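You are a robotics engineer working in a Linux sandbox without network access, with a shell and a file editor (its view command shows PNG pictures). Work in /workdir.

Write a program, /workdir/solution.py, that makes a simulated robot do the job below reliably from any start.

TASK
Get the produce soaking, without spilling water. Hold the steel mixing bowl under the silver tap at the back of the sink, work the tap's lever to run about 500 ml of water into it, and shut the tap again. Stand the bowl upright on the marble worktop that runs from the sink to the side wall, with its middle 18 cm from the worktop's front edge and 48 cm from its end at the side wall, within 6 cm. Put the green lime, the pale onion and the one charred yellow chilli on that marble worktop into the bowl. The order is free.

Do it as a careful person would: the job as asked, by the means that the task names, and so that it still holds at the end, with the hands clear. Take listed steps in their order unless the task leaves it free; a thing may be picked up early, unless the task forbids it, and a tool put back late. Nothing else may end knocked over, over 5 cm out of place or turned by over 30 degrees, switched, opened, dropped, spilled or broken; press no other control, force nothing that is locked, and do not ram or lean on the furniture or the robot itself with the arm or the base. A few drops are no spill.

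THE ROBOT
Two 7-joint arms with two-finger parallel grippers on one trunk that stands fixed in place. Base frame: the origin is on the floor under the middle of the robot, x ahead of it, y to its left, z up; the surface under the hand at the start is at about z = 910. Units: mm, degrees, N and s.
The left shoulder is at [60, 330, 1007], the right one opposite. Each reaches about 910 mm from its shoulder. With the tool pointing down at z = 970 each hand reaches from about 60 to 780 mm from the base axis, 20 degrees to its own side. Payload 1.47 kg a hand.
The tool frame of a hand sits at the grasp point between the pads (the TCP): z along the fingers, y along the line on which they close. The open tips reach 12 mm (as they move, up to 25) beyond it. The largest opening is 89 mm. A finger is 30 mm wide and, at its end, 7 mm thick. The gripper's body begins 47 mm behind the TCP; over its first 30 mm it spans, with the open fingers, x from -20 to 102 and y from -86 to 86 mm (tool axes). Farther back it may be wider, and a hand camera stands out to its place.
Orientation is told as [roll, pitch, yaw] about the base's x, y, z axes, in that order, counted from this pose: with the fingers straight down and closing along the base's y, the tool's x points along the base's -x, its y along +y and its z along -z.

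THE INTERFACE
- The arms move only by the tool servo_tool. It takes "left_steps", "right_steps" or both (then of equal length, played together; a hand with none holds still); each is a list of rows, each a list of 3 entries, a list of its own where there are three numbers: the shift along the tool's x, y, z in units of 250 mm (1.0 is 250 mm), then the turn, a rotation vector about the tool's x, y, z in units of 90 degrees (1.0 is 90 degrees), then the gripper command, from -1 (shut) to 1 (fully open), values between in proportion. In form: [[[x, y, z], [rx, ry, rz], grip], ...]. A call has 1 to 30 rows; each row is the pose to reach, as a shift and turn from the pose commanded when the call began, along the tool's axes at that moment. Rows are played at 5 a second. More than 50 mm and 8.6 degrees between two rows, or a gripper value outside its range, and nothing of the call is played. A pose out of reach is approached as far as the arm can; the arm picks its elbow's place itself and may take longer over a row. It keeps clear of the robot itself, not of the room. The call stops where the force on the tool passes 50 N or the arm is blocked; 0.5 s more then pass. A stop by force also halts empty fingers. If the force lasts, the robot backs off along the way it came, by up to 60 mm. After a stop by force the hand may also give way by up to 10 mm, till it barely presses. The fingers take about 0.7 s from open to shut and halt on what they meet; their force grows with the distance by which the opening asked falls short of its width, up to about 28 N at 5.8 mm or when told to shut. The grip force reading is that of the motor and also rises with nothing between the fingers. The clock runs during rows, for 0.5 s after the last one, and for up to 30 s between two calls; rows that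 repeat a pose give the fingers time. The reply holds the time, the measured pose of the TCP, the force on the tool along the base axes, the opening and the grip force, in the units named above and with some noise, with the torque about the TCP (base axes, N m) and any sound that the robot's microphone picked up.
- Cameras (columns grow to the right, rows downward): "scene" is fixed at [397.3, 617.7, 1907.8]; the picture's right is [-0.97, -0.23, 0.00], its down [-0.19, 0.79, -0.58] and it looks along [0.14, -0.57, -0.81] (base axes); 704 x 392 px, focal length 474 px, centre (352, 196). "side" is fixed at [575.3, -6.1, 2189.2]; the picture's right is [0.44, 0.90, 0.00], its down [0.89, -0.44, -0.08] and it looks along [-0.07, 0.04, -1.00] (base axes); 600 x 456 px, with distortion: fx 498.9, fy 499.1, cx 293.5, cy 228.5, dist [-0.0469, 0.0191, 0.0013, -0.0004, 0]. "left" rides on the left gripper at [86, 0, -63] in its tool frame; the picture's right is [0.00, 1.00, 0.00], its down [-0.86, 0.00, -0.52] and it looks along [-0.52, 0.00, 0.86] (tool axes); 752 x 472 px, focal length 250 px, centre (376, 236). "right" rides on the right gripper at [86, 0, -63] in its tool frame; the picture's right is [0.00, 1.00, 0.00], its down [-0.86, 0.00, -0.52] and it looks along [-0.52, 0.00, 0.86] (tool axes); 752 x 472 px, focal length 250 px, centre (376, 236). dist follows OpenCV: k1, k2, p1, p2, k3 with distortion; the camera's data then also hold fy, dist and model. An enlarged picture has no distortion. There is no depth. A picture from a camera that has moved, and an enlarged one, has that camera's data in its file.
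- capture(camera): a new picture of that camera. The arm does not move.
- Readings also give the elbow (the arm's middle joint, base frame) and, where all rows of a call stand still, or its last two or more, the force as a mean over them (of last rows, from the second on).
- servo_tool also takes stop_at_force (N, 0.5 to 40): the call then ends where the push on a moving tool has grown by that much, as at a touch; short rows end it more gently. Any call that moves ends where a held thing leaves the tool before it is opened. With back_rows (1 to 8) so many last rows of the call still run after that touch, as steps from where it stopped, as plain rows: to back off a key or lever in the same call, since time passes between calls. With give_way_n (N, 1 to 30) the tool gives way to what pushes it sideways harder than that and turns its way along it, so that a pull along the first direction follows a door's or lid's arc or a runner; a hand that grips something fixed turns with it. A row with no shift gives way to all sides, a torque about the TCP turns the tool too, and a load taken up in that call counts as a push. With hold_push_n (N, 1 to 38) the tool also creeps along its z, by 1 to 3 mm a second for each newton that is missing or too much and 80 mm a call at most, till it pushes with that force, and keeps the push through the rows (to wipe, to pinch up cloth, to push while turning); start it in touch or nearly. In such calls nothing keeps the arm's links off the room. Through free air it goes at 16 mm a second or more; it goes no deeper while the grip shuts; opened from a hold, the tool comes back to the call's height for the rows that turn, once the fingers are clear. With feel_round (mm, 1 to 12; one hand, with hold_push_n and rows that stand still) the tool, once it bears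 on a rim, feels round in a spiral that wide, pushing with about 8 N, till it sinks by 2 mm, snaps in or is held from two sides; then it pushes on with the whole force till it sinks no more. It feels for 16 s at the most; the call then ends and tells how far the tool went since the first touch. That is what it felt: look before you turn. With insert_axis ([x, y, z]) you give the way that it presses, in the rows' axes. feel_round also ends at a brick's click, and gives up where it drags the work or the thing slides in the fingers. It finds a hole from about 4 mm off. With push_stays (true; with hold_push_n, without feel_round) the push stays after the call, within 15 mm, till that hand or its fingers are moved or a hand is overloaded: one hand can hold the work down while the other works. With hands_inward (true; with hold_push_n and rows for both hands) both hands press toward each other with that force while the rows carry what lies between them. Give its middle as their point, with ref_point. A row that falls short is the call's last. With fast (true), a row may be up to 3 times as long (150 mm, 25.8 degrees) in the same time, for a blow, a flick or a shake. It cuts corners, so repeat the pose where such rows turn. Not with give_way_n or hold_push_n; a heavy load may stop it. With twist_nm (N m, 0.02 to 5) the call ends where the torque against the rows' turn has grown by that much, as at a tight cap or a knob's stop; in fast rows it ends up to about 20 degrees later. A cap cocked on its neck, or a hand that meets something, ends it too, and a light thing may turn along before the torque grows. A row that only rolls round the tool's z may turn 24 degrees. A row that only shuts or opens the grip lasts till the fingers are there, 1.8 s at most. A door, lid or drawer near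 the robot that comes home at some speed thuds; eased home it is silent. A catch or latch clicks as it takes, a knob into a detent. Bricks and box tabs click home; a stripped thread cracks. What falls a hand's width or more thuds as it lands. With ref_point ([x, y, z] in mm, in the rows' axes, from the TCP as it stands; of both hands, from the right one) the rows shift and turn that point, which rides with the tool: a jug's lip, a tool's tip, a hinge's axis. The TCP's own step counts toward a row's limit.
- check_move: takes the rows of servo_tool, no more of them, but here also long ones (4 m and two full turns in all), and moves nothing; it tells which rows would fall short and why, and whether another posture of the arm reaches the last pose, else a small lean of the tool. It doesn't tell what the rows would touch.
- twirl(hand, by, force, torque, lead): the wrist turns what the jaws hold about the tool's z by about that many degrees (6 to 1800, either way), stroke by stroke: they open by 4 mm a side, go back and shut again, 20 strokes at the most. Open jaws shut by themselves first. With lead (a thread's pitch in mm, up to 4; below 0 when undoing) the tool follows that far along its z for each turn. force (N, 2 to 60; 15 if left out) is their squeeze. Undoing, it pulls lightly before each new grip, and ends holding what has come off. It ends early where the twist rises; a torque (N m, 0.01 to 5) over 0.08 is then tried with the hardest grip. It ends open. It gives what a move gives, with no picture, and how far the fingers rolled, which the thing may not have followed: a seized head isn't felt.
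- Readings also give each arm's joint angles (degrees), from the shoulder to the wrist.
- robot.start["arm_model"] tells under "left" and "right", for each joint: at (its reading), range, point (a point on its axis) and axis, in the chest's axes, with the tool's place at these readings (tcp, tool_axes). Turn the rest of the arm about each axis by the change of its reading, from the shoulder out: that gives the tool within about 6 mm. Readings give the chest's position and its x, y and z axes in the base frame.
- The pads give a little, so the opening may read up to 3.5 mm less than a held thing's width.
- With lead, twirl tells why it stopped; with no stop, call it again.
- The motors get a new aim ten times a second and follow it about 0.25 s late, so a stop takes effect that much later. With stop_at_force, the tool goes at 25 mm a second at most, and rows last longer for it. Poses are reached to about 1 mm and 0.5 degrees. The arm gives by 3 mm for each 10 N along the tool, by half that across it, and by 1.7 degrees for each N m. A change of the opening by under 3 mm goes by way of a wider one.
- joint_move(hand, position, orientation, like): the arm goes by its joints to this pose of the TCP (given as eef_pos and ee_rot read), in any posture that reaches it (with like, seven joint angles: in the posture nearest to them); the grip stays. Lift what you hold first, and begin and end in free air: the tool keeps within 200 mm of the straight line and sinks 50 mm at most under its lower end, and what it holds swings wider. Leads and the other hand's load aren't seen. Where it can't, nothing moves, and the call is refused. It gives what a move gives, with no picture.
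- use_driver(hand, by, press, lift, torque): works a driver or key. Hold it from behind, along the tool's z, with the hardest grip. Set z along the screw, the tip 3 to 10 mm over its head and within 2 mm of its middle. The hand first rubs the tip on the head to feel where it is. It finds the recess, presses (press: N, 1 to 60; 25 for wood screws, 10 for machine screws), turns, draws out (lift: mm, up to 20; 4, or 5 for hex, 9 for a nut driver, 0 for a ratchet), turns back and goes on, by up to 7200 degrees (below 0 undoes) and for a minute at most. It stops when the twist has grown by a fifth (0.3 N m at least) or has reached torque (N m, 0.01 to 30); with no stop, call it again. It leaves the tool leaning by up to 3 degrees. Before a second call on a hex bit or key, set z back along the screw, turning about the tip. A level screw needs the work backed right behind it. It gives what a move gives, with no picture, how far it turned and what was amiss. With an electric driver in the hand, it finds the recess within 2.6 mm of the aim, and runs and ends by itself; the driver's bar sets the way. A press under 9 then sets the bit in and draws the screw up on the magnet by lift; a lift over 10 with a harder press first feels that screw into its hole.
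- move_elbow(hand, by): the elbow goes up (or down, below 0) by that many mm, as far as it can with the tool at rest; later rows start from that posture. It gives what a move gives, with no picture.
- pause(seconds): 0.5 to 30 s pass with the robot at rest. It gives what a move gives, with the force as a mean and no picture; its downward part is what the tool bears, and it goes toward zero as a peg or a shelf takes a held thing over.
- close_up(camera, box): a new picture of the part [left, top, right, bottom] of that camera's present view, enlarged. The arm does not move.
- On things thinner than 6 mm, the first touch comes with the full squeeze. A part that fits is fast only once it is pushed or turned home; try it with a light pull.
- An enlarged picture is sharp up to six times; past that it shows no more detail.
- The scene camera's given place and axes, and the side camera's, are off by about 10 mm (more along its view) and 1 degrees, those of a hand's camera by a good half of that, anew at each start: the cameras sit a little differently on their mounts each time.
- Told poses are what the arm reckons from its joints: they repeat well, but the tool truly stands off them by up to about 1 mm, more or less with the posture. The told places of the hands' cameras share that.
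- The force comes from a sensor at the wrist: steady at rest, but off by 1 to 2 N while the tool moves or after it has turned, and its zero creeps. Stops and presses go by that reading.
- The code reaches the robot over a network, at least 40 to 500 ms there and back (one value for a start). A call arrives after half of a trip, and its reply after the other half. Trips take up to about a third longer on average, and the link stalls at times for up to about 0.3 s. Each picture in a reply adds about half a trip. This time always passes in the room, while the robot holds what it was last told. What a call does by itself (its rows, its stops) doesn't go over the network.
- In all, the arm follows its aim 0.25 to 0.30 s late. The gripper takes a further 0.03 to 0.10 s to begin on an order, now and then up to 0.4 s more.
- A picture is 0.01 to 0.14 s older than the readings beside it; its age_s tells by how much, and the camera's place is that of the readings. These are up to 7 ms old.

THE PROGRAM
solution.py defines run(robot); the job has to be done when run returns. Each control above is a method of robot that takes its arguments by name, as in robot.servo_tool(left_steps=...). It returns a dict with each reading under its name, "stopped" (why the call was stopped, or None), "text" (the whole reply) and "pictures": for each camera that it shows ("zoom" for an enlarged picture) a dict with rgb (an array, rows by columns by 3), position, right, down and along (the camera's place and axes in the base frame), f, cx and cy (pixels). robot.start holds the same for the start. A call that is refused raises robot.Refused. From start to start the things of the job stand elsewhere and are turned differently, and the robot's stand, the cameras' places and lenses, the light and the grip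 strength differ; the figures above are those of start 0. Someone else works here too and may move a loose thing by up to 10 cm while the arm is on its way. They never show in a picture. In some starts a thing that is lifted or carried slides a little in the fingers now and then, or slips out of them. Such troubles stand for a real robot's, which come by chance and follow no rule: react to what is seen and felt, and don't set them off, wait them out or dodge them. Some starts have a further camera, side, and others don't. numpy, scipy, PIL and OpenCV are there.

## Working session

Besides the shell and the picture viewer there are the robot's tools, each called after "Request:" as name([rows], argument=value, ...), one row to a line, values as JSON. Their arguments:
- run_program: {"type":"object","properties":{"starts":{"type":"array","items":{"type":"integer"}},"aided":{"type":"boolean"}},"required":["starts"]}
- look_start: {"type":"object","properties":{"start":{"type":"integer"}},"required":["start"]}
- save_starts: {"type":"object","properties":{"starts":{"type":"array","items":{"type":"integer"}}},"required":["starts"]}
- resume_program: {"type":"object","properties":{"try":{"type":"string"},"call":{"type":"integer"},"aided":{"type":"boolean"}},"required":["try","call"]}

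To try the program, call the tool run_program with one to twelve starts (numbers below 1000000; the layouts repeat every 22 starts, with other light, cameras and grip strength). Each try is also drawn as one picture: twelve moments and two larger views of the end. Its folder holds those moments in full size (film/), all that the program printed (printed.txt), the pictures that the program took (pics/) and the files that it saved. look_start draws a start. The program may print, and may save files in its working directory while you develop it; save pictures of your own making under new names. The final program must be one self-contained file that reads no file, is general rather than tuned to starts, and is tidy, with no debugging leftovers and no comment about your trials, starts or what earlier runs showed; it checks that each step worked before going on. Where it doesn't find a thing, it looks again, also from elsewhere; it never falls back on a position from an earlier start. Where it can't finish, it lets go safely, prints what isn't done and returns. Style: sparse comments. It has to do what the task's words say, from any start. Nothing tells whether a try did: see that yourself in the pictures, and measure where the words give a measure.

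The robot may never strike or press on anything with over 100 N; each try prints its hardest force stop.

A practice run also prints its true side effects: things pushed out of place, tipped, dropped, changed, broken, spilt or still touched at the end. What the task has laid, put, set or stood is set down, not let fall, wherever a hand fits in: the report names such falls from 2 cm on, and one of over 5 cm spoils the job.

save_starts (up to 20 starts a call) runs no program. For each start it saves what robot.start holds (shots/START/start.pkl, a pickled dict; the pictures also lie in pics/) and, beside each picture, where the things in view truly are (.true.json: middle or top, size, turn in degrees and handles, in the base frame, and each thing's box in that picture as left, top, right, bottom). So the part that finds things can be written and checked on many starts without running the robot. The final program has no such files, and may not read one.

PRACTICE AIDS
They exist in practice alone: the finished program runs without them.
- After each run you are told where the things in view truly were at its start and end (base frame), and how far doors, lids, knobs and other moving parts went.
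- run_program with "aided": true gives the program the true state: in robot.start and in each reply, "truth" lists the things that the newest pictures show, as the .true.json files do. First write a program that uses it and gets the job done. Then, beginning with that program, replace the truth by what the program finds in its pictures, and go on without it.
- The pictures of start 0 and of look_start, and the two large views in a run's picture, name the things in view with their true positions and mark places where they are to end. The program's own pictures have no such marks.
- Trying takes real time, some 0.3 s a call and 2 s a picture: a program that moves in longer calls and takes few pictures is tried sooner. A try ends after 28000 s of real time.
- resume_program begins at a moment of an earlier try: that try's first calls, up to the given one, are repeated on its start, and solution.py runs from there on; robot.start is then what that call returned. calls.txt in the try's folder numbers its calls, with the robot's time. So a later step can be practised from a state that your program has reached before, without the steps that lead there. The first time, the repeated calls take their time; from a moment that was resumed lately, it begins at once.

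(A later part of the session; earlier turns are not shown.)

View /workdir/tmp/m1.png

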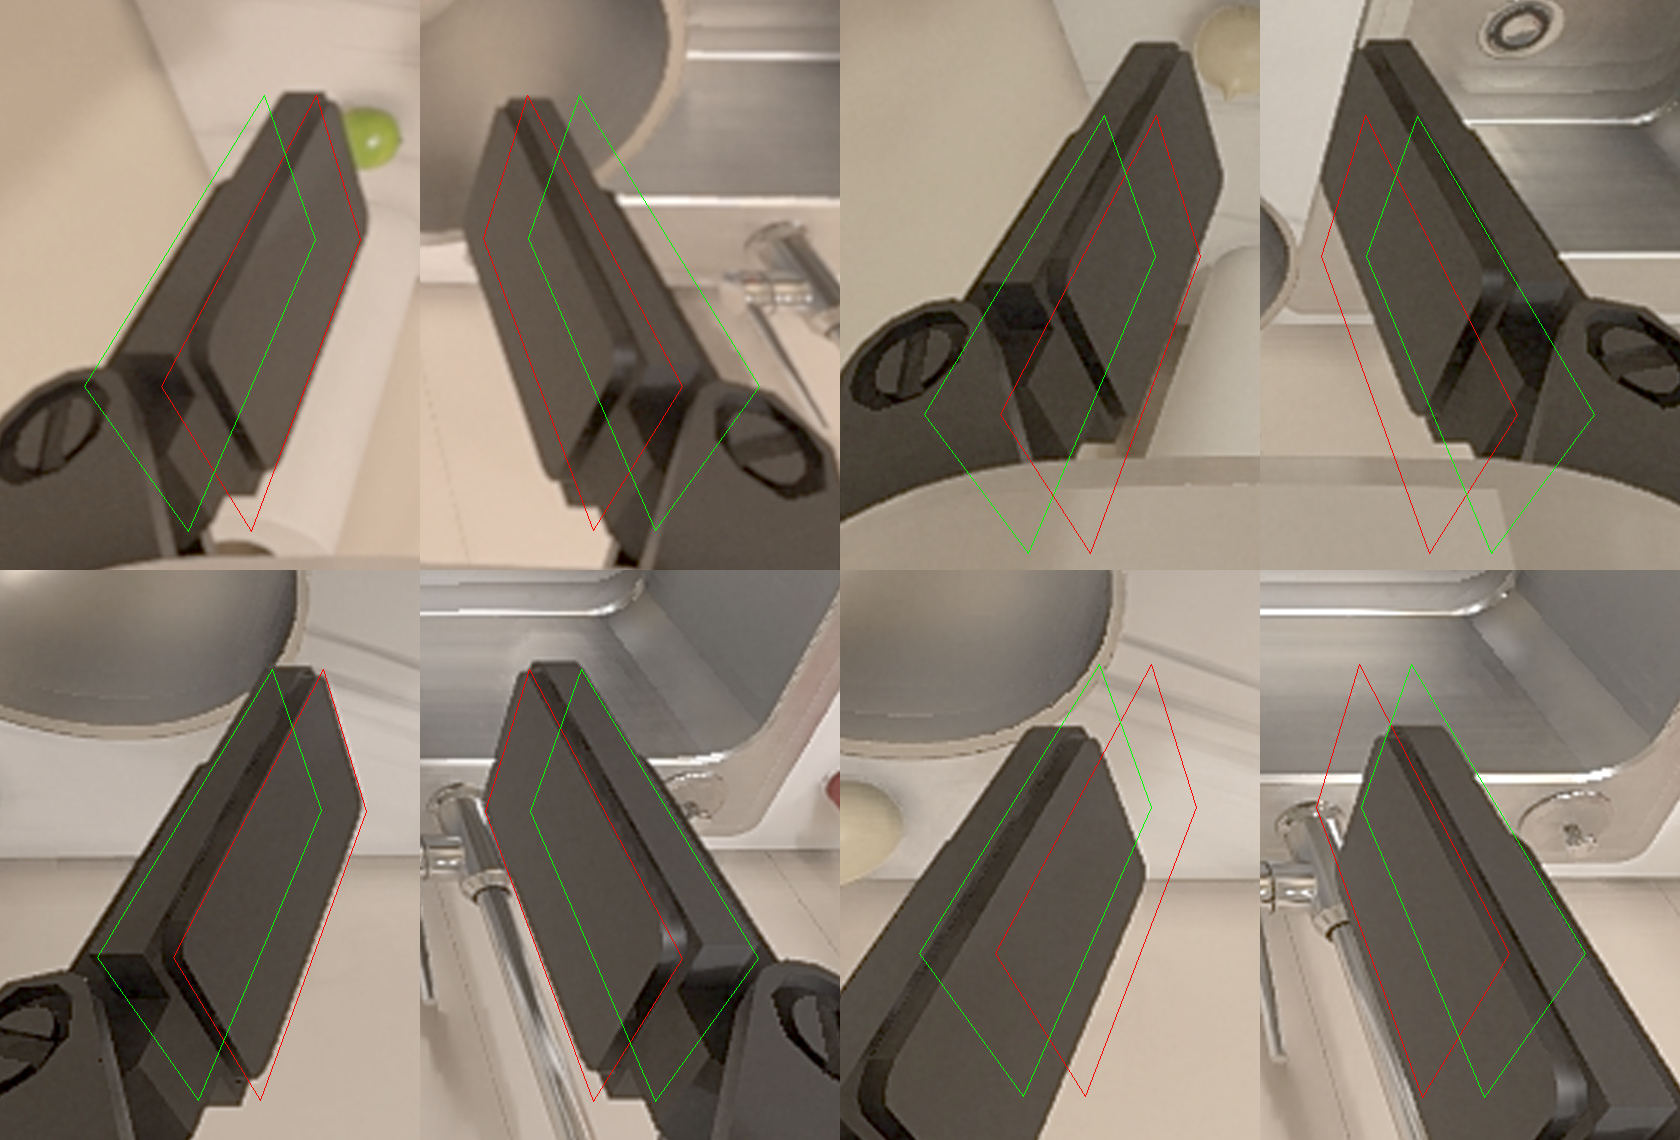

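```bash
cd /workdir && ls && ls dev && cat dev/p1_core.py
```

```text
dev
pics
runs
shots
solution.py
start0
tmp
body.py
dbg.py
e1.py
e2.py
e3.py
e4.py
e5.py
k.py
lib.py
p1_core.py
p2_hand.py
p3_plan.py
sim.py
t1.py
t2.py
t3.py
t4.py
t5.py
t6.py
t7.py
t8.py
t9.py
u.py
"""Run water into the mixing bowl, stand it on the worktop and put the produce in.

The right hand handles the bowl and the produce, the left hand works the tap.
Lengths are in mm, angles in degrees, forces in N.
"""
import cv2
import numpy as np
from scipy import ndimage
from scipy.optimize import least_squares
from scipy.spatial.transform import Rotation

EX, EY, EZ = np.eye(3)
TOOL_DOWN = np.diag([-1.0, 1.0, -1.0])

# The shape of the sink unit. Its x and y count from the worktop's front corner
# at the side wall, which is found in the pictures.
TOP = 910.0
DEPTH = 615.0
SINK_RIM = np.array([[95.0, 618.0], [605.0, 1158.0]])
BASIN = np.array([[132.0, 657.0], [498.0, 1115.0]])
BASIN_FLOOR = 735.0
TAP_FOOT = np.array([555.0, 888.0, TOP])
OUTLET = np.array([365.0, 888.0, 1130.0])
LEVER_HUB = np.array([555.0, 828.0, 962.0])
LEVER_WAY = np.array([0.0, -0.058, 0.998])
LEVER_LENGTH = 98.0

BOWL_HEIGHT = 125.0
BOWL_LIP = 129.0
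BOWL_AXES = (122.0, 137.0)
ROLL_RADIUS, ROLL_HEIGHT = 56.0, 230.0

# Capsules (link, end, end, radius, balls) of the right arm standing straight up,
# from its shoulder. The left arm is its mirror image.
LINKS = [
    (1, (0, 80, 0), (0, 80, 112), 56, 3),
    (1, (0, 35, 112), (0, 0, 112), 50, 2),
    (2, (0, 0, 170), (0, 0, 260), 46, 3),
    (2, (52, 36, 293), (52, -62, 293), 47, 4),
    (3, (14, -66, 336), (-25, -64, 380), 44, 2),
    (3, (-25, -32, 380), (-25, 0, 380), 44, 2),
    (4, (-25, 0, 425), (-25, 0, 472), 44, 2),
    (4, (-25, -32, 508), (-25, -56, 550), 35, 2),
    (4, (-25, -58, 592), (-25, -58, 635), 36, 2),
    (5, (-25, -10, 635), (-101, 0, 635), 45, 3),
    (5, (-101, 0, 680), (-101, 0, 725), 42, 2),
]


class Failed(Exception):
    pass


def unit(v):
    v = np.asarray(v, float)
    return v / np.linalg.norm(v, axis=-1, keepdims=True)


def norm(v):
    return np.linalg.norm(v, axis=-1)


def turn(axis, degrees):
    return Rotation.from_rotvec(unit(axis) * np.radians(degrees)[..., None]).as_matrix()


def rotvec(matrix):
    return Rotation.from_matrix(matrix).as_rotvec()


def apply(matrix, v):
    return np.einsum("...ij,...j->...i", matrix, np.asarray(v, float))


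def aim(heading, dip, roll=0.0):
    """Tool axes with the fingers along a heading, dipped below level; camera on top at roll 0."""
    level = np.column_stack([EZ, -EY, EX])
    return turn(EZ, heading) @ turn(EY, dip) @ level @ turn(EZ, roll)


def at_height(xy, z):
    return np.array([xy[0], xy[1], z], float)


def tip_reach(opening):
    """How far the fingertips stand beyond the TCP."""
    return np.interp(opening, [0, 25, 45, 65, 78, 89], [25, 24.7, 23, 19.5, 16, 12])


def hand_balls(opening):
    """Balls (x, y, z, radius) that cover the gripper; the last eight are the pads."""
    half, tip = opening / 2, tip_reach(opening)
    balls = [(0, 0, -135, 44), (86, 0, -72, 22), (56, 0, -102, 13), (-38, 0, -100, 27)]
    for side in (-1, 1):
        balls += [(0, side * 27, -72, 28), (0, side * 18, -103, 37),
                  (0, side * (half + 9), tip - 46, 15), (0, side * (0.65 * half + 43), -52, 16)]
    for side in (-1, 1):
        balls += [(x, side * (half + 4), tip - back, 8) for x in (-8, 8) for back in (8, 25)]
    return np.array(balls, float)


def bowl_radius(depth):
    """Radius of the bowl's wall at a depth below its rim."""
    return BOWL_AXES[0] * np.sqrt(np.clip(1 - (depth / BOWL_AXES[1]) ** 2, 0, 1))


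def bowl_balls():
    """Balls that cover the bowl, from the middle of its rim."""
    balls = []
    for depth, count in ((4, 28), (50, 16), (90, 12), (115, 8)):
        a = np.linspace(0, 2 * np.pi, count, endpoint=False)
        r = bowl_radius(depth) - (4 if depth > 10 else 0)
        balls += [(r * np.cos(t), r * np.sin(t), -depth, 9) for t in a]
    return np.array(balls)


def segment_distance(points, a, b):
    t = np.clip((points - a) @ (b - a) / ((b - a) @ (b - a)), 0, 1)
    return norm(points - a - t[..., None] * (b - a))


class Kinematics:
    """One arm's joints and shape; every method takes a batch of postures."""

    def __init__(self, model, chest):
        self.at = np.array(model["at"], float)
        self.range = np.array(model["range"], float)
        self.points = np.array(model["point"]) + chest
        self.axes = unit(model["axis"])
        self.tcp = np.array(model["tcp"]) + chest
        self.tool = Rotation.from_matrix(np.array(model["tool_axes"]).T).as_matrix()
        self.shoulder = self.points[0]
        self.cross = np.array([np.cross(np.eye(3), a) for a in self.axes])
        mirror = [1, -np.sign(self.shoulder[1]), 1]
        turns, shifts = self.frames(np.zeros((1, 7)))
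        link, balls = [], []
        for i, a, b, radius, count in LINKS:
            for centre in np.linspace(a, b, count) * mirror + self.shoulder:
                link.append(i)
                balls.append([*turns[0, i].T @ (centre - shifts[0, i]), radius])
        self.link, self.link_balls = np.array(link), np.array(balls)

    def frames(self, q):
        angle = np.radians(q - self.at)[..., None, None]
        steps = np.eye(3) + np.sin(angle) * self.cross + (1 - np.cos(angle)) * (self.cross @ self.cross)
        offsets = self.points - apply(steps, self.points)
        turns, shifts = [steps[:, 0]], [offsets[:, 0]]
        for i in range(1, 7):
            shifts.append(shifts[-1] + apply(turns[-1], offsets[:, i]))
            turns.append(turns[-1] @ steps[:, i])
        return np.stack(turns, 1), np.stack(shifts, 1)

    def pose(self, q):
        turns, shifts = self.frames(q)
        return turns[:, 6] @ self.tcp + shifts[:, 6], turns[:, 6] @ self.tool

    def solve(self, position, axes, q, rounds=40):
        """Least joint motion to a pose, as the arm itself takes it; also the miss in mm."""
        q = np.array(q, float)
        for done in range(rounds + 1):
            turns, shifts = self.frames(q)
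            tcp = turns[:, 6] @ self.tcp + shifts[:, 6]
            error = np.hstack([(position - tcp) / 300, rotvec(axes @ (turns[:, 6] @ self.tool).swapaxes(1, 2))])
            miss = 300 * norm(error)
            if done == rounds or miss.max() < 0.2:
                return q, miss
            spin = apply(turns, self.axes)
            lever = tcp[:, None] - apply(turns, self.points) - shifts
            jac = np.concatenate([np.cross(spin, lever) / 300, spin], 2)
            step = np.degrees(jac @ np.linalg.solve(jac.swapaxes(1, 2) @ jac + 1e-3 * np.eye(6), error[..., None]))[..., 0]
            step *= 20 / np.maximum(20, np.abs(step).max(1, keepdims=True))
            q = np.clip(q + step, self.range[:, 0] + 4, self.range[:, 1] - 4)

    def balls(self, q, carried):
        """The balls of the links, then those that ride with the tool."""
        turns, shifts = self.frames(q)
        links = apply(turns[:, self.link], self.link_balls[:, :3]) + shifts[:, self.link]
        tool = (carried[..., :3] @ self.tool.T + self.tcp) @ turns[:, 6].swapaxes(1, 2) + shifts[:, 6, None]
        radii = [np.broadcast_to(b[..., 3:], (len(q), b.shape[-2], 1)) for b in (self.link_balls, carried)]
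        return np.concatenate([np.concatenate([links, tool], 1), np.concatenate(radii, 1)], 2)

    def self_gap(self, balls):
        """Room between the hand with its load and the upper arm."""
        count = len(self.link)
        return ball_gaps(balls[:, count - 2:], balls[:, :count][:, self.link <= 3]).min(1)


def ball_gaps(balls, others):
    a, b = balls[..., :3], others[..., :3]
    squared = (a * a).sum(-1)[..., None] + (b * b).sum(-1)[..., None, :] - 2 * a @ b.swapaxes(-1, -2)
    return (np.sqrt(np.maximum(squared, 0)) - others[..., None, :, 3]).min(-1) - balls[..., 3]


class Room:
    """What is known of the kitchen, in the base frame."""

    def __init__(self, corner):
        self.corner = at_height(corner, 0)
        self.bowl = None
        self.roll = None
        self.produce = {}

    def counter_gap(self, balls):
        p = balls[..., :3] - self.corner
        height = p[..., 2] - TOP
        inside = np.minimum(p[..., :2] - BASIN[0], BASIN[1] - p[..., :2]).min(-1)
        beside = np.maximum(inside, -p[..., 0])
        gap = np.where(beside > 0, np.hypot(beside, np.maximum(height, 0)), height)
        return np.minimum(gap, p[..., 2] - BASIN_FLOOR) - balls[..., 3]

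    def fixed_gap(self, balls):
        """Room to the walls, the tap, the things beyond the sink and the robot's mast."""
        p = balls[..., :3] - self.corner
        gaps = [p[..., 1], DEPTH - p[..., 0], norm(balls[..., :2] - [-77, 0]) - 60,
                norm(np.maximum([100, SINK_RIM[1, 1] + 10, -1150] - p * [1, 1, -1], 0))]
        reach = TAP_FOOT[0] - OUTLET[0]
        arch = [at_height(TAP_FOOT, 1175) + reach / 2 * np.array([np.cos(a) - 1, 0, np.sin(a)])
                for a in np.linspace(0, np.pi, 5)]
        pipe = [TAP_FOOT, *arch, OUTLET + 12 * EZ]
        gaps += [segment_distance(p, a, b) - 16 for a, b in zip(pipe, pipe[1:])]
        return np.min(gaps, 0) - balls[..., 3]

    def bowl_gap(self, balls):
        r = norm(balls[..., :2] - self.bowl)
        depth = TOP + BOWL_HEIGHT - balls[..., 2]
        lip = np.hypot(r - BOWL_LIP + 4, depth) - 4
        wall = np.abs(np.hypot(r / BOWL_AXES[0], depth / BOWL_AXES[1]) - 1) * 125 - 2
        return np.where(depth > 0, np.minimum(lip, wall), lip) - balls[..., 3]

    def gap(self, balls, ignore=()):
        gaps = [self.fixed_gap(balls)]
        if "counter" not in ignore:
            gaps.append(self.counter_gap(balls))
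        if self.bowl is not None and "bowl" not in ignore:
            gaps.append(self.bowl_gap(balls))
        if self.roll is not None:
            out = norm(balls[..., :2] - self.roll) - ROLL_RADIUS
            above = balls[..., 2] - TOP - ROLL_HEIGHT
            gaps.append(np.where(above > 0, np.hypot(np.maximum(out, 0), above), out) - balls[..., 3])
        for name, item in self.produce.items():
            if name not in ignore:
                gaps.append(ball_gaps(balls, item.balls()))
        return np.min(gaps, 0)


def rim_grip(heading, lean, flip, depth=19.0):
    """The tool's place from the rim's middle and its axes, pinching the wall; heading points into the bowl."""
    slope = 2 + np.degrees(np.arctan(bowl_radius(depth + 6) - bowl_radius(depth + 7)))
    axes = turn(EZ, heading) @ turn(EY, -slope) @ turn(EX, lean) @ aim(0.0, 90.0, 90.0 * flip)
    return apply(turn(EZ, heading), [-bowl_radius(depth), 0, -depth]), axes
```

```bash
cd /workdir && cat dev/p2_hand.py dev/p3_plan.py
```

```text
def between(a, b, shares):
    """Poses at these shares of the straight way from pose a to pose b."""
    swing = rotvec(b[1] @ a[1].swapaxes(-1, -2))
    return [(a[0] + (b[0] - a[0]) * s, Rotation.from_rotvec(swing * s).as_matrix() @ a[1]) for s in shares]


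def steps_needed(a, b, mm, degrees):
    swing = np.degrees(norm(rotvec(b[1] @ a[1].swapaxes(-1, -2))))
    return int(np.ceil(max(np.max(norm(b[0] - a[0])) / mm, np.max(swing) / degrees, 1)))


class Hand:
    """One arm: its latest readings, its commanded pose and its moves."""

    def __init__(self, robot, name, readings):
        self.robot, self.name, self.readings = robot, name, readings
        self.kin = Kinematics(robot.start["arm_model"][name], np.array(robot.start["chest position"]))
        self.target = self.pose
        self.asked = self.opening

    def read(self, what):
        return np.array(self.readings[f"{self.name}_{what}"], float)

    @property
    def pose(self):
        return self.read("eef_pos"), Rotation.from_euler("xyz", self.read("ee_rot"), degrees=True).as_matrix() @ TOOL_DOWN

    @property
    def opening(self):
        return float(self.read("opening"))

    @property
    def q(self):
        return self.read("joint angles")

    def balls(self):
        return self.kin.balls(self.q[None], hand_balls(self.opening))[0]

    def play(self, poses, opening=None, **options):
        """Play poses as rows; returns why the arm stopped, or None."""
        if opening is not None:
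            self.asked = opening
        grip = float(np.clip(self.asked / 44.4 - 1, -1, 1))
        for first in range(0, len(poses), 30):
            chunk = poses[first:first + 30]
            place, axes = self.target
            rows = [[(axes.T @ (p - place) / 250).tolist(), (np.degrees(rotvec(axes.T @ r)) / 90).tolist(), grip]
                    for p, r in chunk]
            reply = self.robot.servo_tool(**{f"{self.name}_steps": rows}, **options)
            self.readings.update(reply)
            short = "out of reach" in reply["text"]
            if reply["stopped"] or short:
                self.target = self.pose
                return reply["stopped"] or "out of reach"
            self.target = chunk[-1]
        return None

    def move(self, place, axes=None, opening=None, speed=200.0, spin=35.0, **options):
        """Go straight to a pose, easing in and out; speed and spin are the highest per second."""
        goal = (np.asarray(place, float), self.target[1] if axes is None else axes)
        count = steps_needed(self.target, goal, speed / 5 / 1.25, spin / 5 / 1.25)
        t = (np.arange(count) + 0.5) / count
        pace = np.cumsum(np.minimum(np.minimum(t, 1 - t), 0.2))
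        return self.play(between(self.target, goal, pace / pace[-1]), opening, **options)

    def shift(self, by, **options):
        return self.move(self.target[0] + by, **options)

    def grip(self, opening):
        self.play([self.target] * 2, opening)
        return self.opening

    def swing(self, q):
        place, axes = self.kin.pose(q[None])
        angles = Rotation.from_matrix(axes[0] @ TOOL_DOWN).as_euler("xyz", degrees=True)
        reply = self.robot.joint_move(hand=self.name, position=place[0].tolist(), orientation=angles.tolist(), like=q.tolist())
        self.readings.update(reply)
        self.target = self.pose
        return reply["stopped"]

    def rest(self, seconds=0.6):
        """The mean force on the tool while it stands still."""
        self.readings.update(self.robot.pause(seconds=seconds))
        return self.read("mean force")


class Planner:
    """Tries many ways at once on the model of one arm and scores the room that each leaves."""

    def __init__(self, hand, room, others):
        self.kin, self.hand, self.room, self.others = hand.kin, hand, room, others

    def gaps(self, q, carried, ignore=()):
        balls = self.kin.balls(q, carried)
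        gaps = self.room.gap(balls, ignore)
        gaps[:, 0] = np.minimum(gaps[:, 0], self.kin.self_gap(balls) - 10)
        if self.others is not None:
            gaps = np.minimum(gaps, ball_gaps(balls, self.others) - 15)
        return gaps

    def gap(self, q, carried, touching=(), exempt=0):
        """The least room; the last `exempt` balls may come close to the things in `touching`."""
        gaps = self.gaps(q, carried)
        if exempt:
            gaps[:, -exempt:] = self.room.gap(self.kin.balls(q, carried)[:, -exempt:], touching)
        limits = np.minimum(q - self.kin.range[:, 0], self.kin.range[:, 1] - q).min(1)
        straight = q[:, 3] - 22
        return np.min([gaps.min(1), 4 * limits - 16, 4 * straight], 0)

    def postures(self, pose, rng):
        """A random elbow-up posture for each pose, and whether it reaches."""
        place, axes = pose
        out = place - self.kin.shoulder
        bearing = np.degrees(np.arctan2(out[:, 1], out[:, 0])) * self.kin.axes[0, 2]
        far = np.clip((norm(out) - 300) / 500, 0, 1)[:, None]
        q = (1 - far) * [0, -25, 0, 130, 0, 70, 0] + far * [0, 50, 0, 60, 0, 40, 0]
        q += rng.normal(size=q.shape) * [25, 10, 30, 8, 25, 15, 60]
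        q[:, 0] += bearing
        q, miss = self.kin.solve(place, axes, q)
        return q, miss < 1

    def follow(self, q, goal, carried, touching=(), exempt=0):
        """Where the joints end on the straight way to a pose, and the least room on it."""
        start = self.kin.pose(q)
        count = steps_needed(start, goal, 25, 6)
        least = np.full(len(q), np.inf)
        for place, axes in between(start, goal, np.arange(1, count + 1) / count):
            moved, miss = self.kin.solve(place, axes, q, rounds=6)
            rough = (miss > 1) | (np.abs(moved - q).max(1) > 25)
            q = moved
            least = np.minimum(least, np.where(rough, -100, self.gap(q, carried, touching, exempt)))
        return q, least

    def route(self, goal, carried, rng):
        """Postures to swing through, from the present one to the goal."""
        start = self.hand.q
        wanted = min(30.0, self.gap(np.array([start, goal]), carried).min() - 3)
        shares = np.linspace(0, 1, 16)[:, None, None]

        def least(a, b):
            way = a + (b - a) * shares
            places = self.kin.pose(way.reshape(-1, 7))[0].reshape(16, -1, 3)
            sag = np.minimum(places[0, :, 2], places[-1, :, 2]) - places[..., 2].min(0)
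            stray = norm(places - places[0] - (places[-1] - places[0]) * shares).max(0)
            gap = self.gap(way.reshape(-1, 7), carried).reshape(16, -1).min(0)
            return np.where((sag < 35) & (stray < 160), gap, -100)

        if least(start[None], goal[None])[0] >= wanted:
            return [goal]
        best = None
        for spread, count in ((12, 1), (25, 1), (15, 2), (25, 2), (40, 2), (30, 3)):
            stops = np.linspace(start, goal, count + 2)[:, None].repeat(150, 1)
            stops[1:-1] += spread * (rng.normal(size=(150, 7)) + 0.4 * rng.normal(size=(count, 150, 7)))
            gap = np.min([least(a, b) for a, b in zip(stops, stops[1:])], 0)
            i = np.argmax(np.minimum(gap, wanted) - 0.01 * norm(np.diff(stops, axis=0)).sum(0))
            if best is None or gap[i] > best[0]:
                best = gap[i], list(stops[1:, i])
            if best[0] >= wanted - 2:
                break
        if best[0] < min(wanted - 2, 5):
            raise Failed(f"no clear way for the {self.hand.name} arm")
        return best[1]


def top(scores, count):
    return np.argsort(-scores)[:count]


def in_tool(balls, pose):
    """Balls given in the base frame, in the tool's axes at a pose (or batch of poses)."""
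    centres = (balls[..., :3] - pose[0][..., None, :]) @ pose[1]
    return np.concatenate([centres, np.broadcast_to(balls[..., 3:], centres[..., :1].shape)], -1)


def with_hand(opening, load):
    hand = hand_balls(opening)
    return np.concatenate([np.broadcast_to(hand, load.shape[:-2] + hand.shape), load], -2)


def back_off(pose, mm):
    return pose[0] - mm * pose[1][..., 2], pose[1]


def lever_pose(pose, hub, angle):
    """The hand's pose once it has tipped the lever forward; the pin swivels between the pads."""
    tipped = turn(-EY, angle)
    pin = tipped @ LEVER_WAY
    pads = pose[1][..., 1]
    twist = np.cross(pads, unit(pads - (pads @ pin)[..., None] * pin))
    axes = Rotation.from_rotvec(twist).as_matrix() @ pose[1]
    held = pose[0] + PIN_AHEAD * pose[1][..., 2]
    return hub + (held - hub) @ tipped.T - PIN_AHEAD * axes[..., 2], axes


PIN_AHEAD = 6.0
PIN_HELD_AT = 82.0


def plan_lever(planner, hub, rng):
    """A posture that holds the lever, high above the bowl and beside the water."""
    count = 1500
    heading, dip = rng.uniform(2, 30, count), rng.uniform(15, 42, count)
    axes = aim(heading, dip)
    pose = lever_pose((hub + PIN_HELD_AT * LEVER_WAY - PIN_AHEAD * axes[..., 2], axes), hub, 0.0)
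    q, reached = planner.postures(pose, rng)
    outlet = planner.room.corner + OUTLET

    def merit(q):
        balls = planner.kin.balls(q, hand_balls(12))
        dry = (segment_distance(balls[..., :3], outlet, outlet - 300 * EZ) - balls[..., 3]).min(1)
        forearm = balls[:, :len(planner.kin.link)][:, planner.kin.link >= 3]
        clear = (forearm[..., 2] - forearm[..., 3]).min(1) + (forearm[..., 1] - outlet[1]).min(1)
        return np.minimum(dry, 35) + 0.15 * (clear - 1000)

    keep = top(np.where(reached, merit(q) + np.minimum(planner.gap(q, hand_balls(36)), 18), -np.inf), 100)
    q, pose = q[keep], (pose[0][keep], pose[1][keep])
    pulled, gap_pulled = planner.follow(q, lever_pose(pose, hub, 25.0), hand_balls(12))
    before, gap_before = planner.follow(q, back_off(pose, 55), hand_balls(36))
    gap = np.where(reached[keep], np.minimum(gap_pulled, gap_before), -100)
    i = np.argmax(2 * np.minimum(gap, 18) + np.minimum(merit(q), merit(pulled)))
    if gap[i] < 3:
        raise Failed("the lever is out of reach")
    return before[i], np.array([before[i], q[i], pulled[i]])


def held_bowl(middle, heading, tilt, lean, flip):
    """The tool's pose with the rim's middle at a place and the far side raised by tilt."""
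    offset, axes = rim_grip(heading, lean, flip)
    tip = turn(apply(turn(EZ, heading), -EY), tilt)
    return middle + apply(tip, offset), tip @ axes


CARRY_RIM = TOP + BOWL_HEIGHT + 30


def plan_fill(planner, left_balls, rng):
    """How to take the bowl and where to hold it, so that the left arm has room at the lever."""
    room, count = planner.room, 4000
    way = dict(heading=rng.uniform(20, 80, count), lean=rng.uniform(0, 20, count), tilt=rng.uniform(0, 22, count))
    off_middle = rng.uniform(20, 68, count)
    middle = room.corner + OUTLET - apply(turn(EZ, rng.uniform(30, 85, count)), EX) * off_middle[:, None]
    middle[:, 2] = rng.uniform(925, 1000, count)
    way["middle"] = middle
    q, reached = planner.postures(held_bowl(**way, flip=-1), rng)

    def loaded(way):
        return with_hand(14, in_tool(bowl_balls(), rim_grip(0.0, way["lean"], -1)))

    beside = Planner(planner.hand, room, left_balls)
    cost = 0.12 * off_middle + 0.35 * way["tilt"] + 0.1 * way["lean"]
    keep = top(np.where(reached, np.minimum(planner.gap(q, loaded(way)), 35) - 0.3 * cost, -np.inf), 1000)
    way = {k: v[keep] for k, v in way.items()}
    q, cost = q[keep], cost[keep]
    gap = np.where(reached[keep], beside.gap(q, loaded(way)), -100)

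    keep = np.tile(top(np.minimum(gap, 35) - cost, 40), 6)
    way = {k: v[keep] for k, v in way.items()}
    q, cost, gaps = q[keep], cost[keep], [gap[keep]]
    out = room.bowl - planner.kin.shoulder[:2]
    first = np.degrees(np.arctan2(out[1], out[0])) + rng.uniform(-45, 60, len(q))
    over = way["middle"] * [1, 1, 0] + CARRY_RIM * EZ
    taken = held_bowl(at_height(room.bowl, TOP + BOWL_HEIGHT), first, 0.0, way["lean"], -1)
    for pose in (held_bowl(over, way["heading"], 0.0, way["lean"], -1), (taken[0] + 30 * EZ, taken[1]), taken):
        bowl, room.bowl = room.bowl, None
        q, gap = planner.follow(q, pose, hand_balls(14))
        room.bowl = bowl
        gaps.append(gap)
    q, gap = planner.follow(q, back_off(taken, 75), hand_balls(55), ("bowl",), 16)
    gap = np.min(gaps + [gap + 10], 0)
    i = np.argmax(np.minimum(gap, 35) - cost - 0.02 * np.abs(first - way["heading"]))
    print("fill", {k: np.round(v[i]) for k, v in way.items()}, first[i].round(), np.array(gaps)[:, i], gap[i], q[i])
    return q[i], first[i], {k: v[i] for k, v in way.items()}
```

```bash
cd /workdir && cat dev/e5.py dev/dbg.py dev/sim.py dev/u.py; cat tmp/mont.py; ls runs
```

```text
def run(robot):
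    robot=Spy(robot); rd=dict(robot.start); L=Hand(robot,'left',rd); R=Hand(robot,'right',rd); rng=np.random.default_rng(0)
    T=robot.truth
    def bowl():
        robot.capture(camera='scene'); t=T['steel mixing bowl']; print('BOWL',t); return np.array(t['centre'][:2])
    room=Room(np.array(T['sink unit worktop']['top'][:2])-[315,300]); room.bowl=bowl()
    for q in Planner(L,room,R.balls()).route(np.array([-25,-45,0,125,0,65,0.]),hand_balls(89),rng): L.swing(q)
    L.grip(36)
    hub=room.corner+LEVER_HUB
    b,room.bowl=room.bowl,None
    ql,qs=plan_lever(Planner(L,room,None),hub,rng); room.bowl=b
    PR=Planner(R,room,L.balls())
    q0,first,way=plan_fill(PR,L.kin.balls(qs,hand_balls(20)).reshape(-1,4),rng)
    for q in PR.route(q0,hand_balls(89),rng): R.swing(q)
    R.grip(55)
    room.bowl=bowl()
    taken=held_bowl(at_height(room.bowl,1035),first,0.,way['lean'],-1)
    R.move(*back_off(taken,75)); R.move(*taken,speed=100); R.grip(0); R.shift(30*EZ,speed=60); room.bowl=None
    over=held_bowl(at_height(way['middle'],CARRY_RIM),way['heading'],0.,way['lean'],-1)
    R.move(*over); R.move(*held_bowl(**way,flip=-1),speed=100); bowl()
    for q in Planner(L,room,R.balls()).route(ql,hand_balls(36),rng): L.swing(q)
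    robot.capture(camera='left')
    P,A=L.kin.pose(qs); pose=(P[1],A[1])
    L.move(*pose,speed=60); robot.capture(camera='left'); L.grip(0)
    f0=R.rest(1.5)[2]
    for ang in (2,4,6,8,10,13,16,20,25):
        L.move(*lever_pose(pose,hub,float(ang)),speed=30)
        robot.capture(camera='left'); print('LEVER',ang,T['tap lever']['now'],T.get('steel mixing bowl'))
        f=R.rest(.6)[2]; f=R.rest(.6)[2]
        if f0-f>3.5: break
    robot.capture(camera='right')
    for ang in (3,0,-2):
        L.move(*lever_pose(pose,hub,float(ang)),speed=50); robot.capture(camera='left'); print('LEVER',ang,T['tap lever']['now'])
    R.rest(1);R.rest(1); bowl(); robot.capture(camera='side')
    L.grip(36); L.move(*back_off(pose,55)); robot.capture(camera='left'); print('LEVER',T['tap lever']['now'])
    for q in Planner(L,room,R.balls()).route(np.array([-25,-45,0,125,0,65,0.]),hand_balls(36),rng): L.swing(q)
    R.move(*over,speed=80)
    goal=held_bowl(np.array([460,-90,CARRY_RIM]),first,0.,way['lean'],-1)
    R.move(*goal,speed=120); R.rest(1); bowl(); robot.capture(camera='right')
    R.shift(-30*EZ,speed=25); R.rest(); bowl(); R.grip(55); R.move(*back_off(R.target,75)); bowl()


np.set_printoptions(precision=1, suppress=True, linewidth=220)
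class Spy:
    def __init__(s, robot):
        s._r = robot; s.start = robot.start; s.Refused = robot.Refused; s.n = 0; s.truth = {}
        s._t(robot.start)
    def _t(s, r):
        for t in r.get('truth', []): s.truth[t['name']] = t
    def __getattr__(s, k):
        f = getattr(s._r, k)
        def g(**kw):
            s.n += 1
            try: r = f(**kw)
            except s._r.Refused as e:
                print(' #%d %s REFUSED %s' % (s.n, k, e)); raise
            s._t(r)
            hs = [h for h in ('left', 'right') if h + '_steps' in kw or kw.get('hand') == h or (k == 'pause' and h == 'right')]
            if 'time' in r:
                for n in hs:
                    ex = [l[:150] for l in r['text'].split('\n') if not l.startswith(('left_', 'right_', 'chest', 'time', 'stops so far', 'hardest')) and 'joints allow' not in l]
                    print(' #%d %s %s t%s' % (s.n, k[:5], n[0], r['time']), 'p', np.round(r[n + '_eef_pos']).astype(int), 'F', r.get(n + '_mean force', r[n + '_contact_force']), 'T', r[n + '_wrist_torque'], 'o', r[n + '_opening'], r[n + '_finger_force'],
                          'q', np.round(r[n + '_joint angles']).astype(int), *(['dq', np.round(np.array(r[n + '_joint angles']) - kw['like']).astype(int)] if 'like' in kw else []), *ex)
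            return r
        return g
import pickle,time,json,glob
for f in ('p1_core.py','p2_hand.py','p3_plan.py'): exec(open('/workdir/dev/'+f).read())
np.set_printoptions(precision=0,suppress=True,linewidth=200)
class Fake:
    def __init__(s,n): s.start=pickle.load(open(f'/workdir/shots/{n}/start.pkl','rb'))
def truth(s):
    T={}
    for f in glob.glob(f'/workdir/shots/{s}/pics/*.true.json'):
        for t in json.load(open(f))['things']: T[t['name']]=t
    return T
from lib import *
import json,cv2,glob
def load(f):
    p={k:(np.array(v) if isinstance(v,list) else v) for k,v in json.load(open(f.replace('.png','.json'))).items()}
    p['rgb']=cv2.imread(f)[:,:,::-1].copy(); return p
def ortho(p,z,x0,x1,y0,y1,s=1):
    X,Y=np.meshgrid(np.arange(x1,x0,-s),np.arange(y1,y0,-s),indexing='ij')
    uv=proj(p,np.dstack([X,Y,np.full(X.shape,z)])).astype(np.float32)
    return cv2.remap(p['rgb'],uv[...,0],uv[...,1],cv2.INTER_LINEAR)
def truth(s):
    T={}
    for f in glob.glob(f'/workdir/shots/{s}/pics/*.true.json'):
        for t in json.load(open(f))['things']: T[t['name']]=t
    return T
def start(s): return pickle.load(open(f'/workdir/shots/{s}/start.pkl','rb'))
def save(f,rgb): cv2.imwrite('/workdir/tmp/'+f,np.ascontiguousarray(rgb[:,:,::-1]) if rgb.ndim==3 else rgb)
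import sys,cv2,numpy as np
def mont(files,cols,out,w=None):
    ims=[cv2.imread(f) if isinstance(f,str) else f for f in files]
    if w: ims=[cv2.resize(i,(w,int(i.shape[0]*w/i.shape[1])),interpolation=cv2.INTER_AREA) for i in ims]
    H=max(i.shape[0] for i in ims);W=max(i.shape[1] for i in ims)
    rows=(len(ims)+cols-1)//cols
    M=np.zeros((rows*H,cols*W,3),np.uint8)
    for k,i in enumerate(ims): M[k//cols*H:k//cols*H+i.shape[0],k%cols*W:k%cols*W+i.shape[1]]=i
    cv2.imwrite(out,M)
if __name__=='__main__':
    mont(sys.argv[4:],int(sys.argv[2]),sys.argv[1],int(sys.argv[3]) or None)
003_start0
004_start0
005_start0
006_start0
007_start1
008_start0
009_start0
010_start0
011_start0
```

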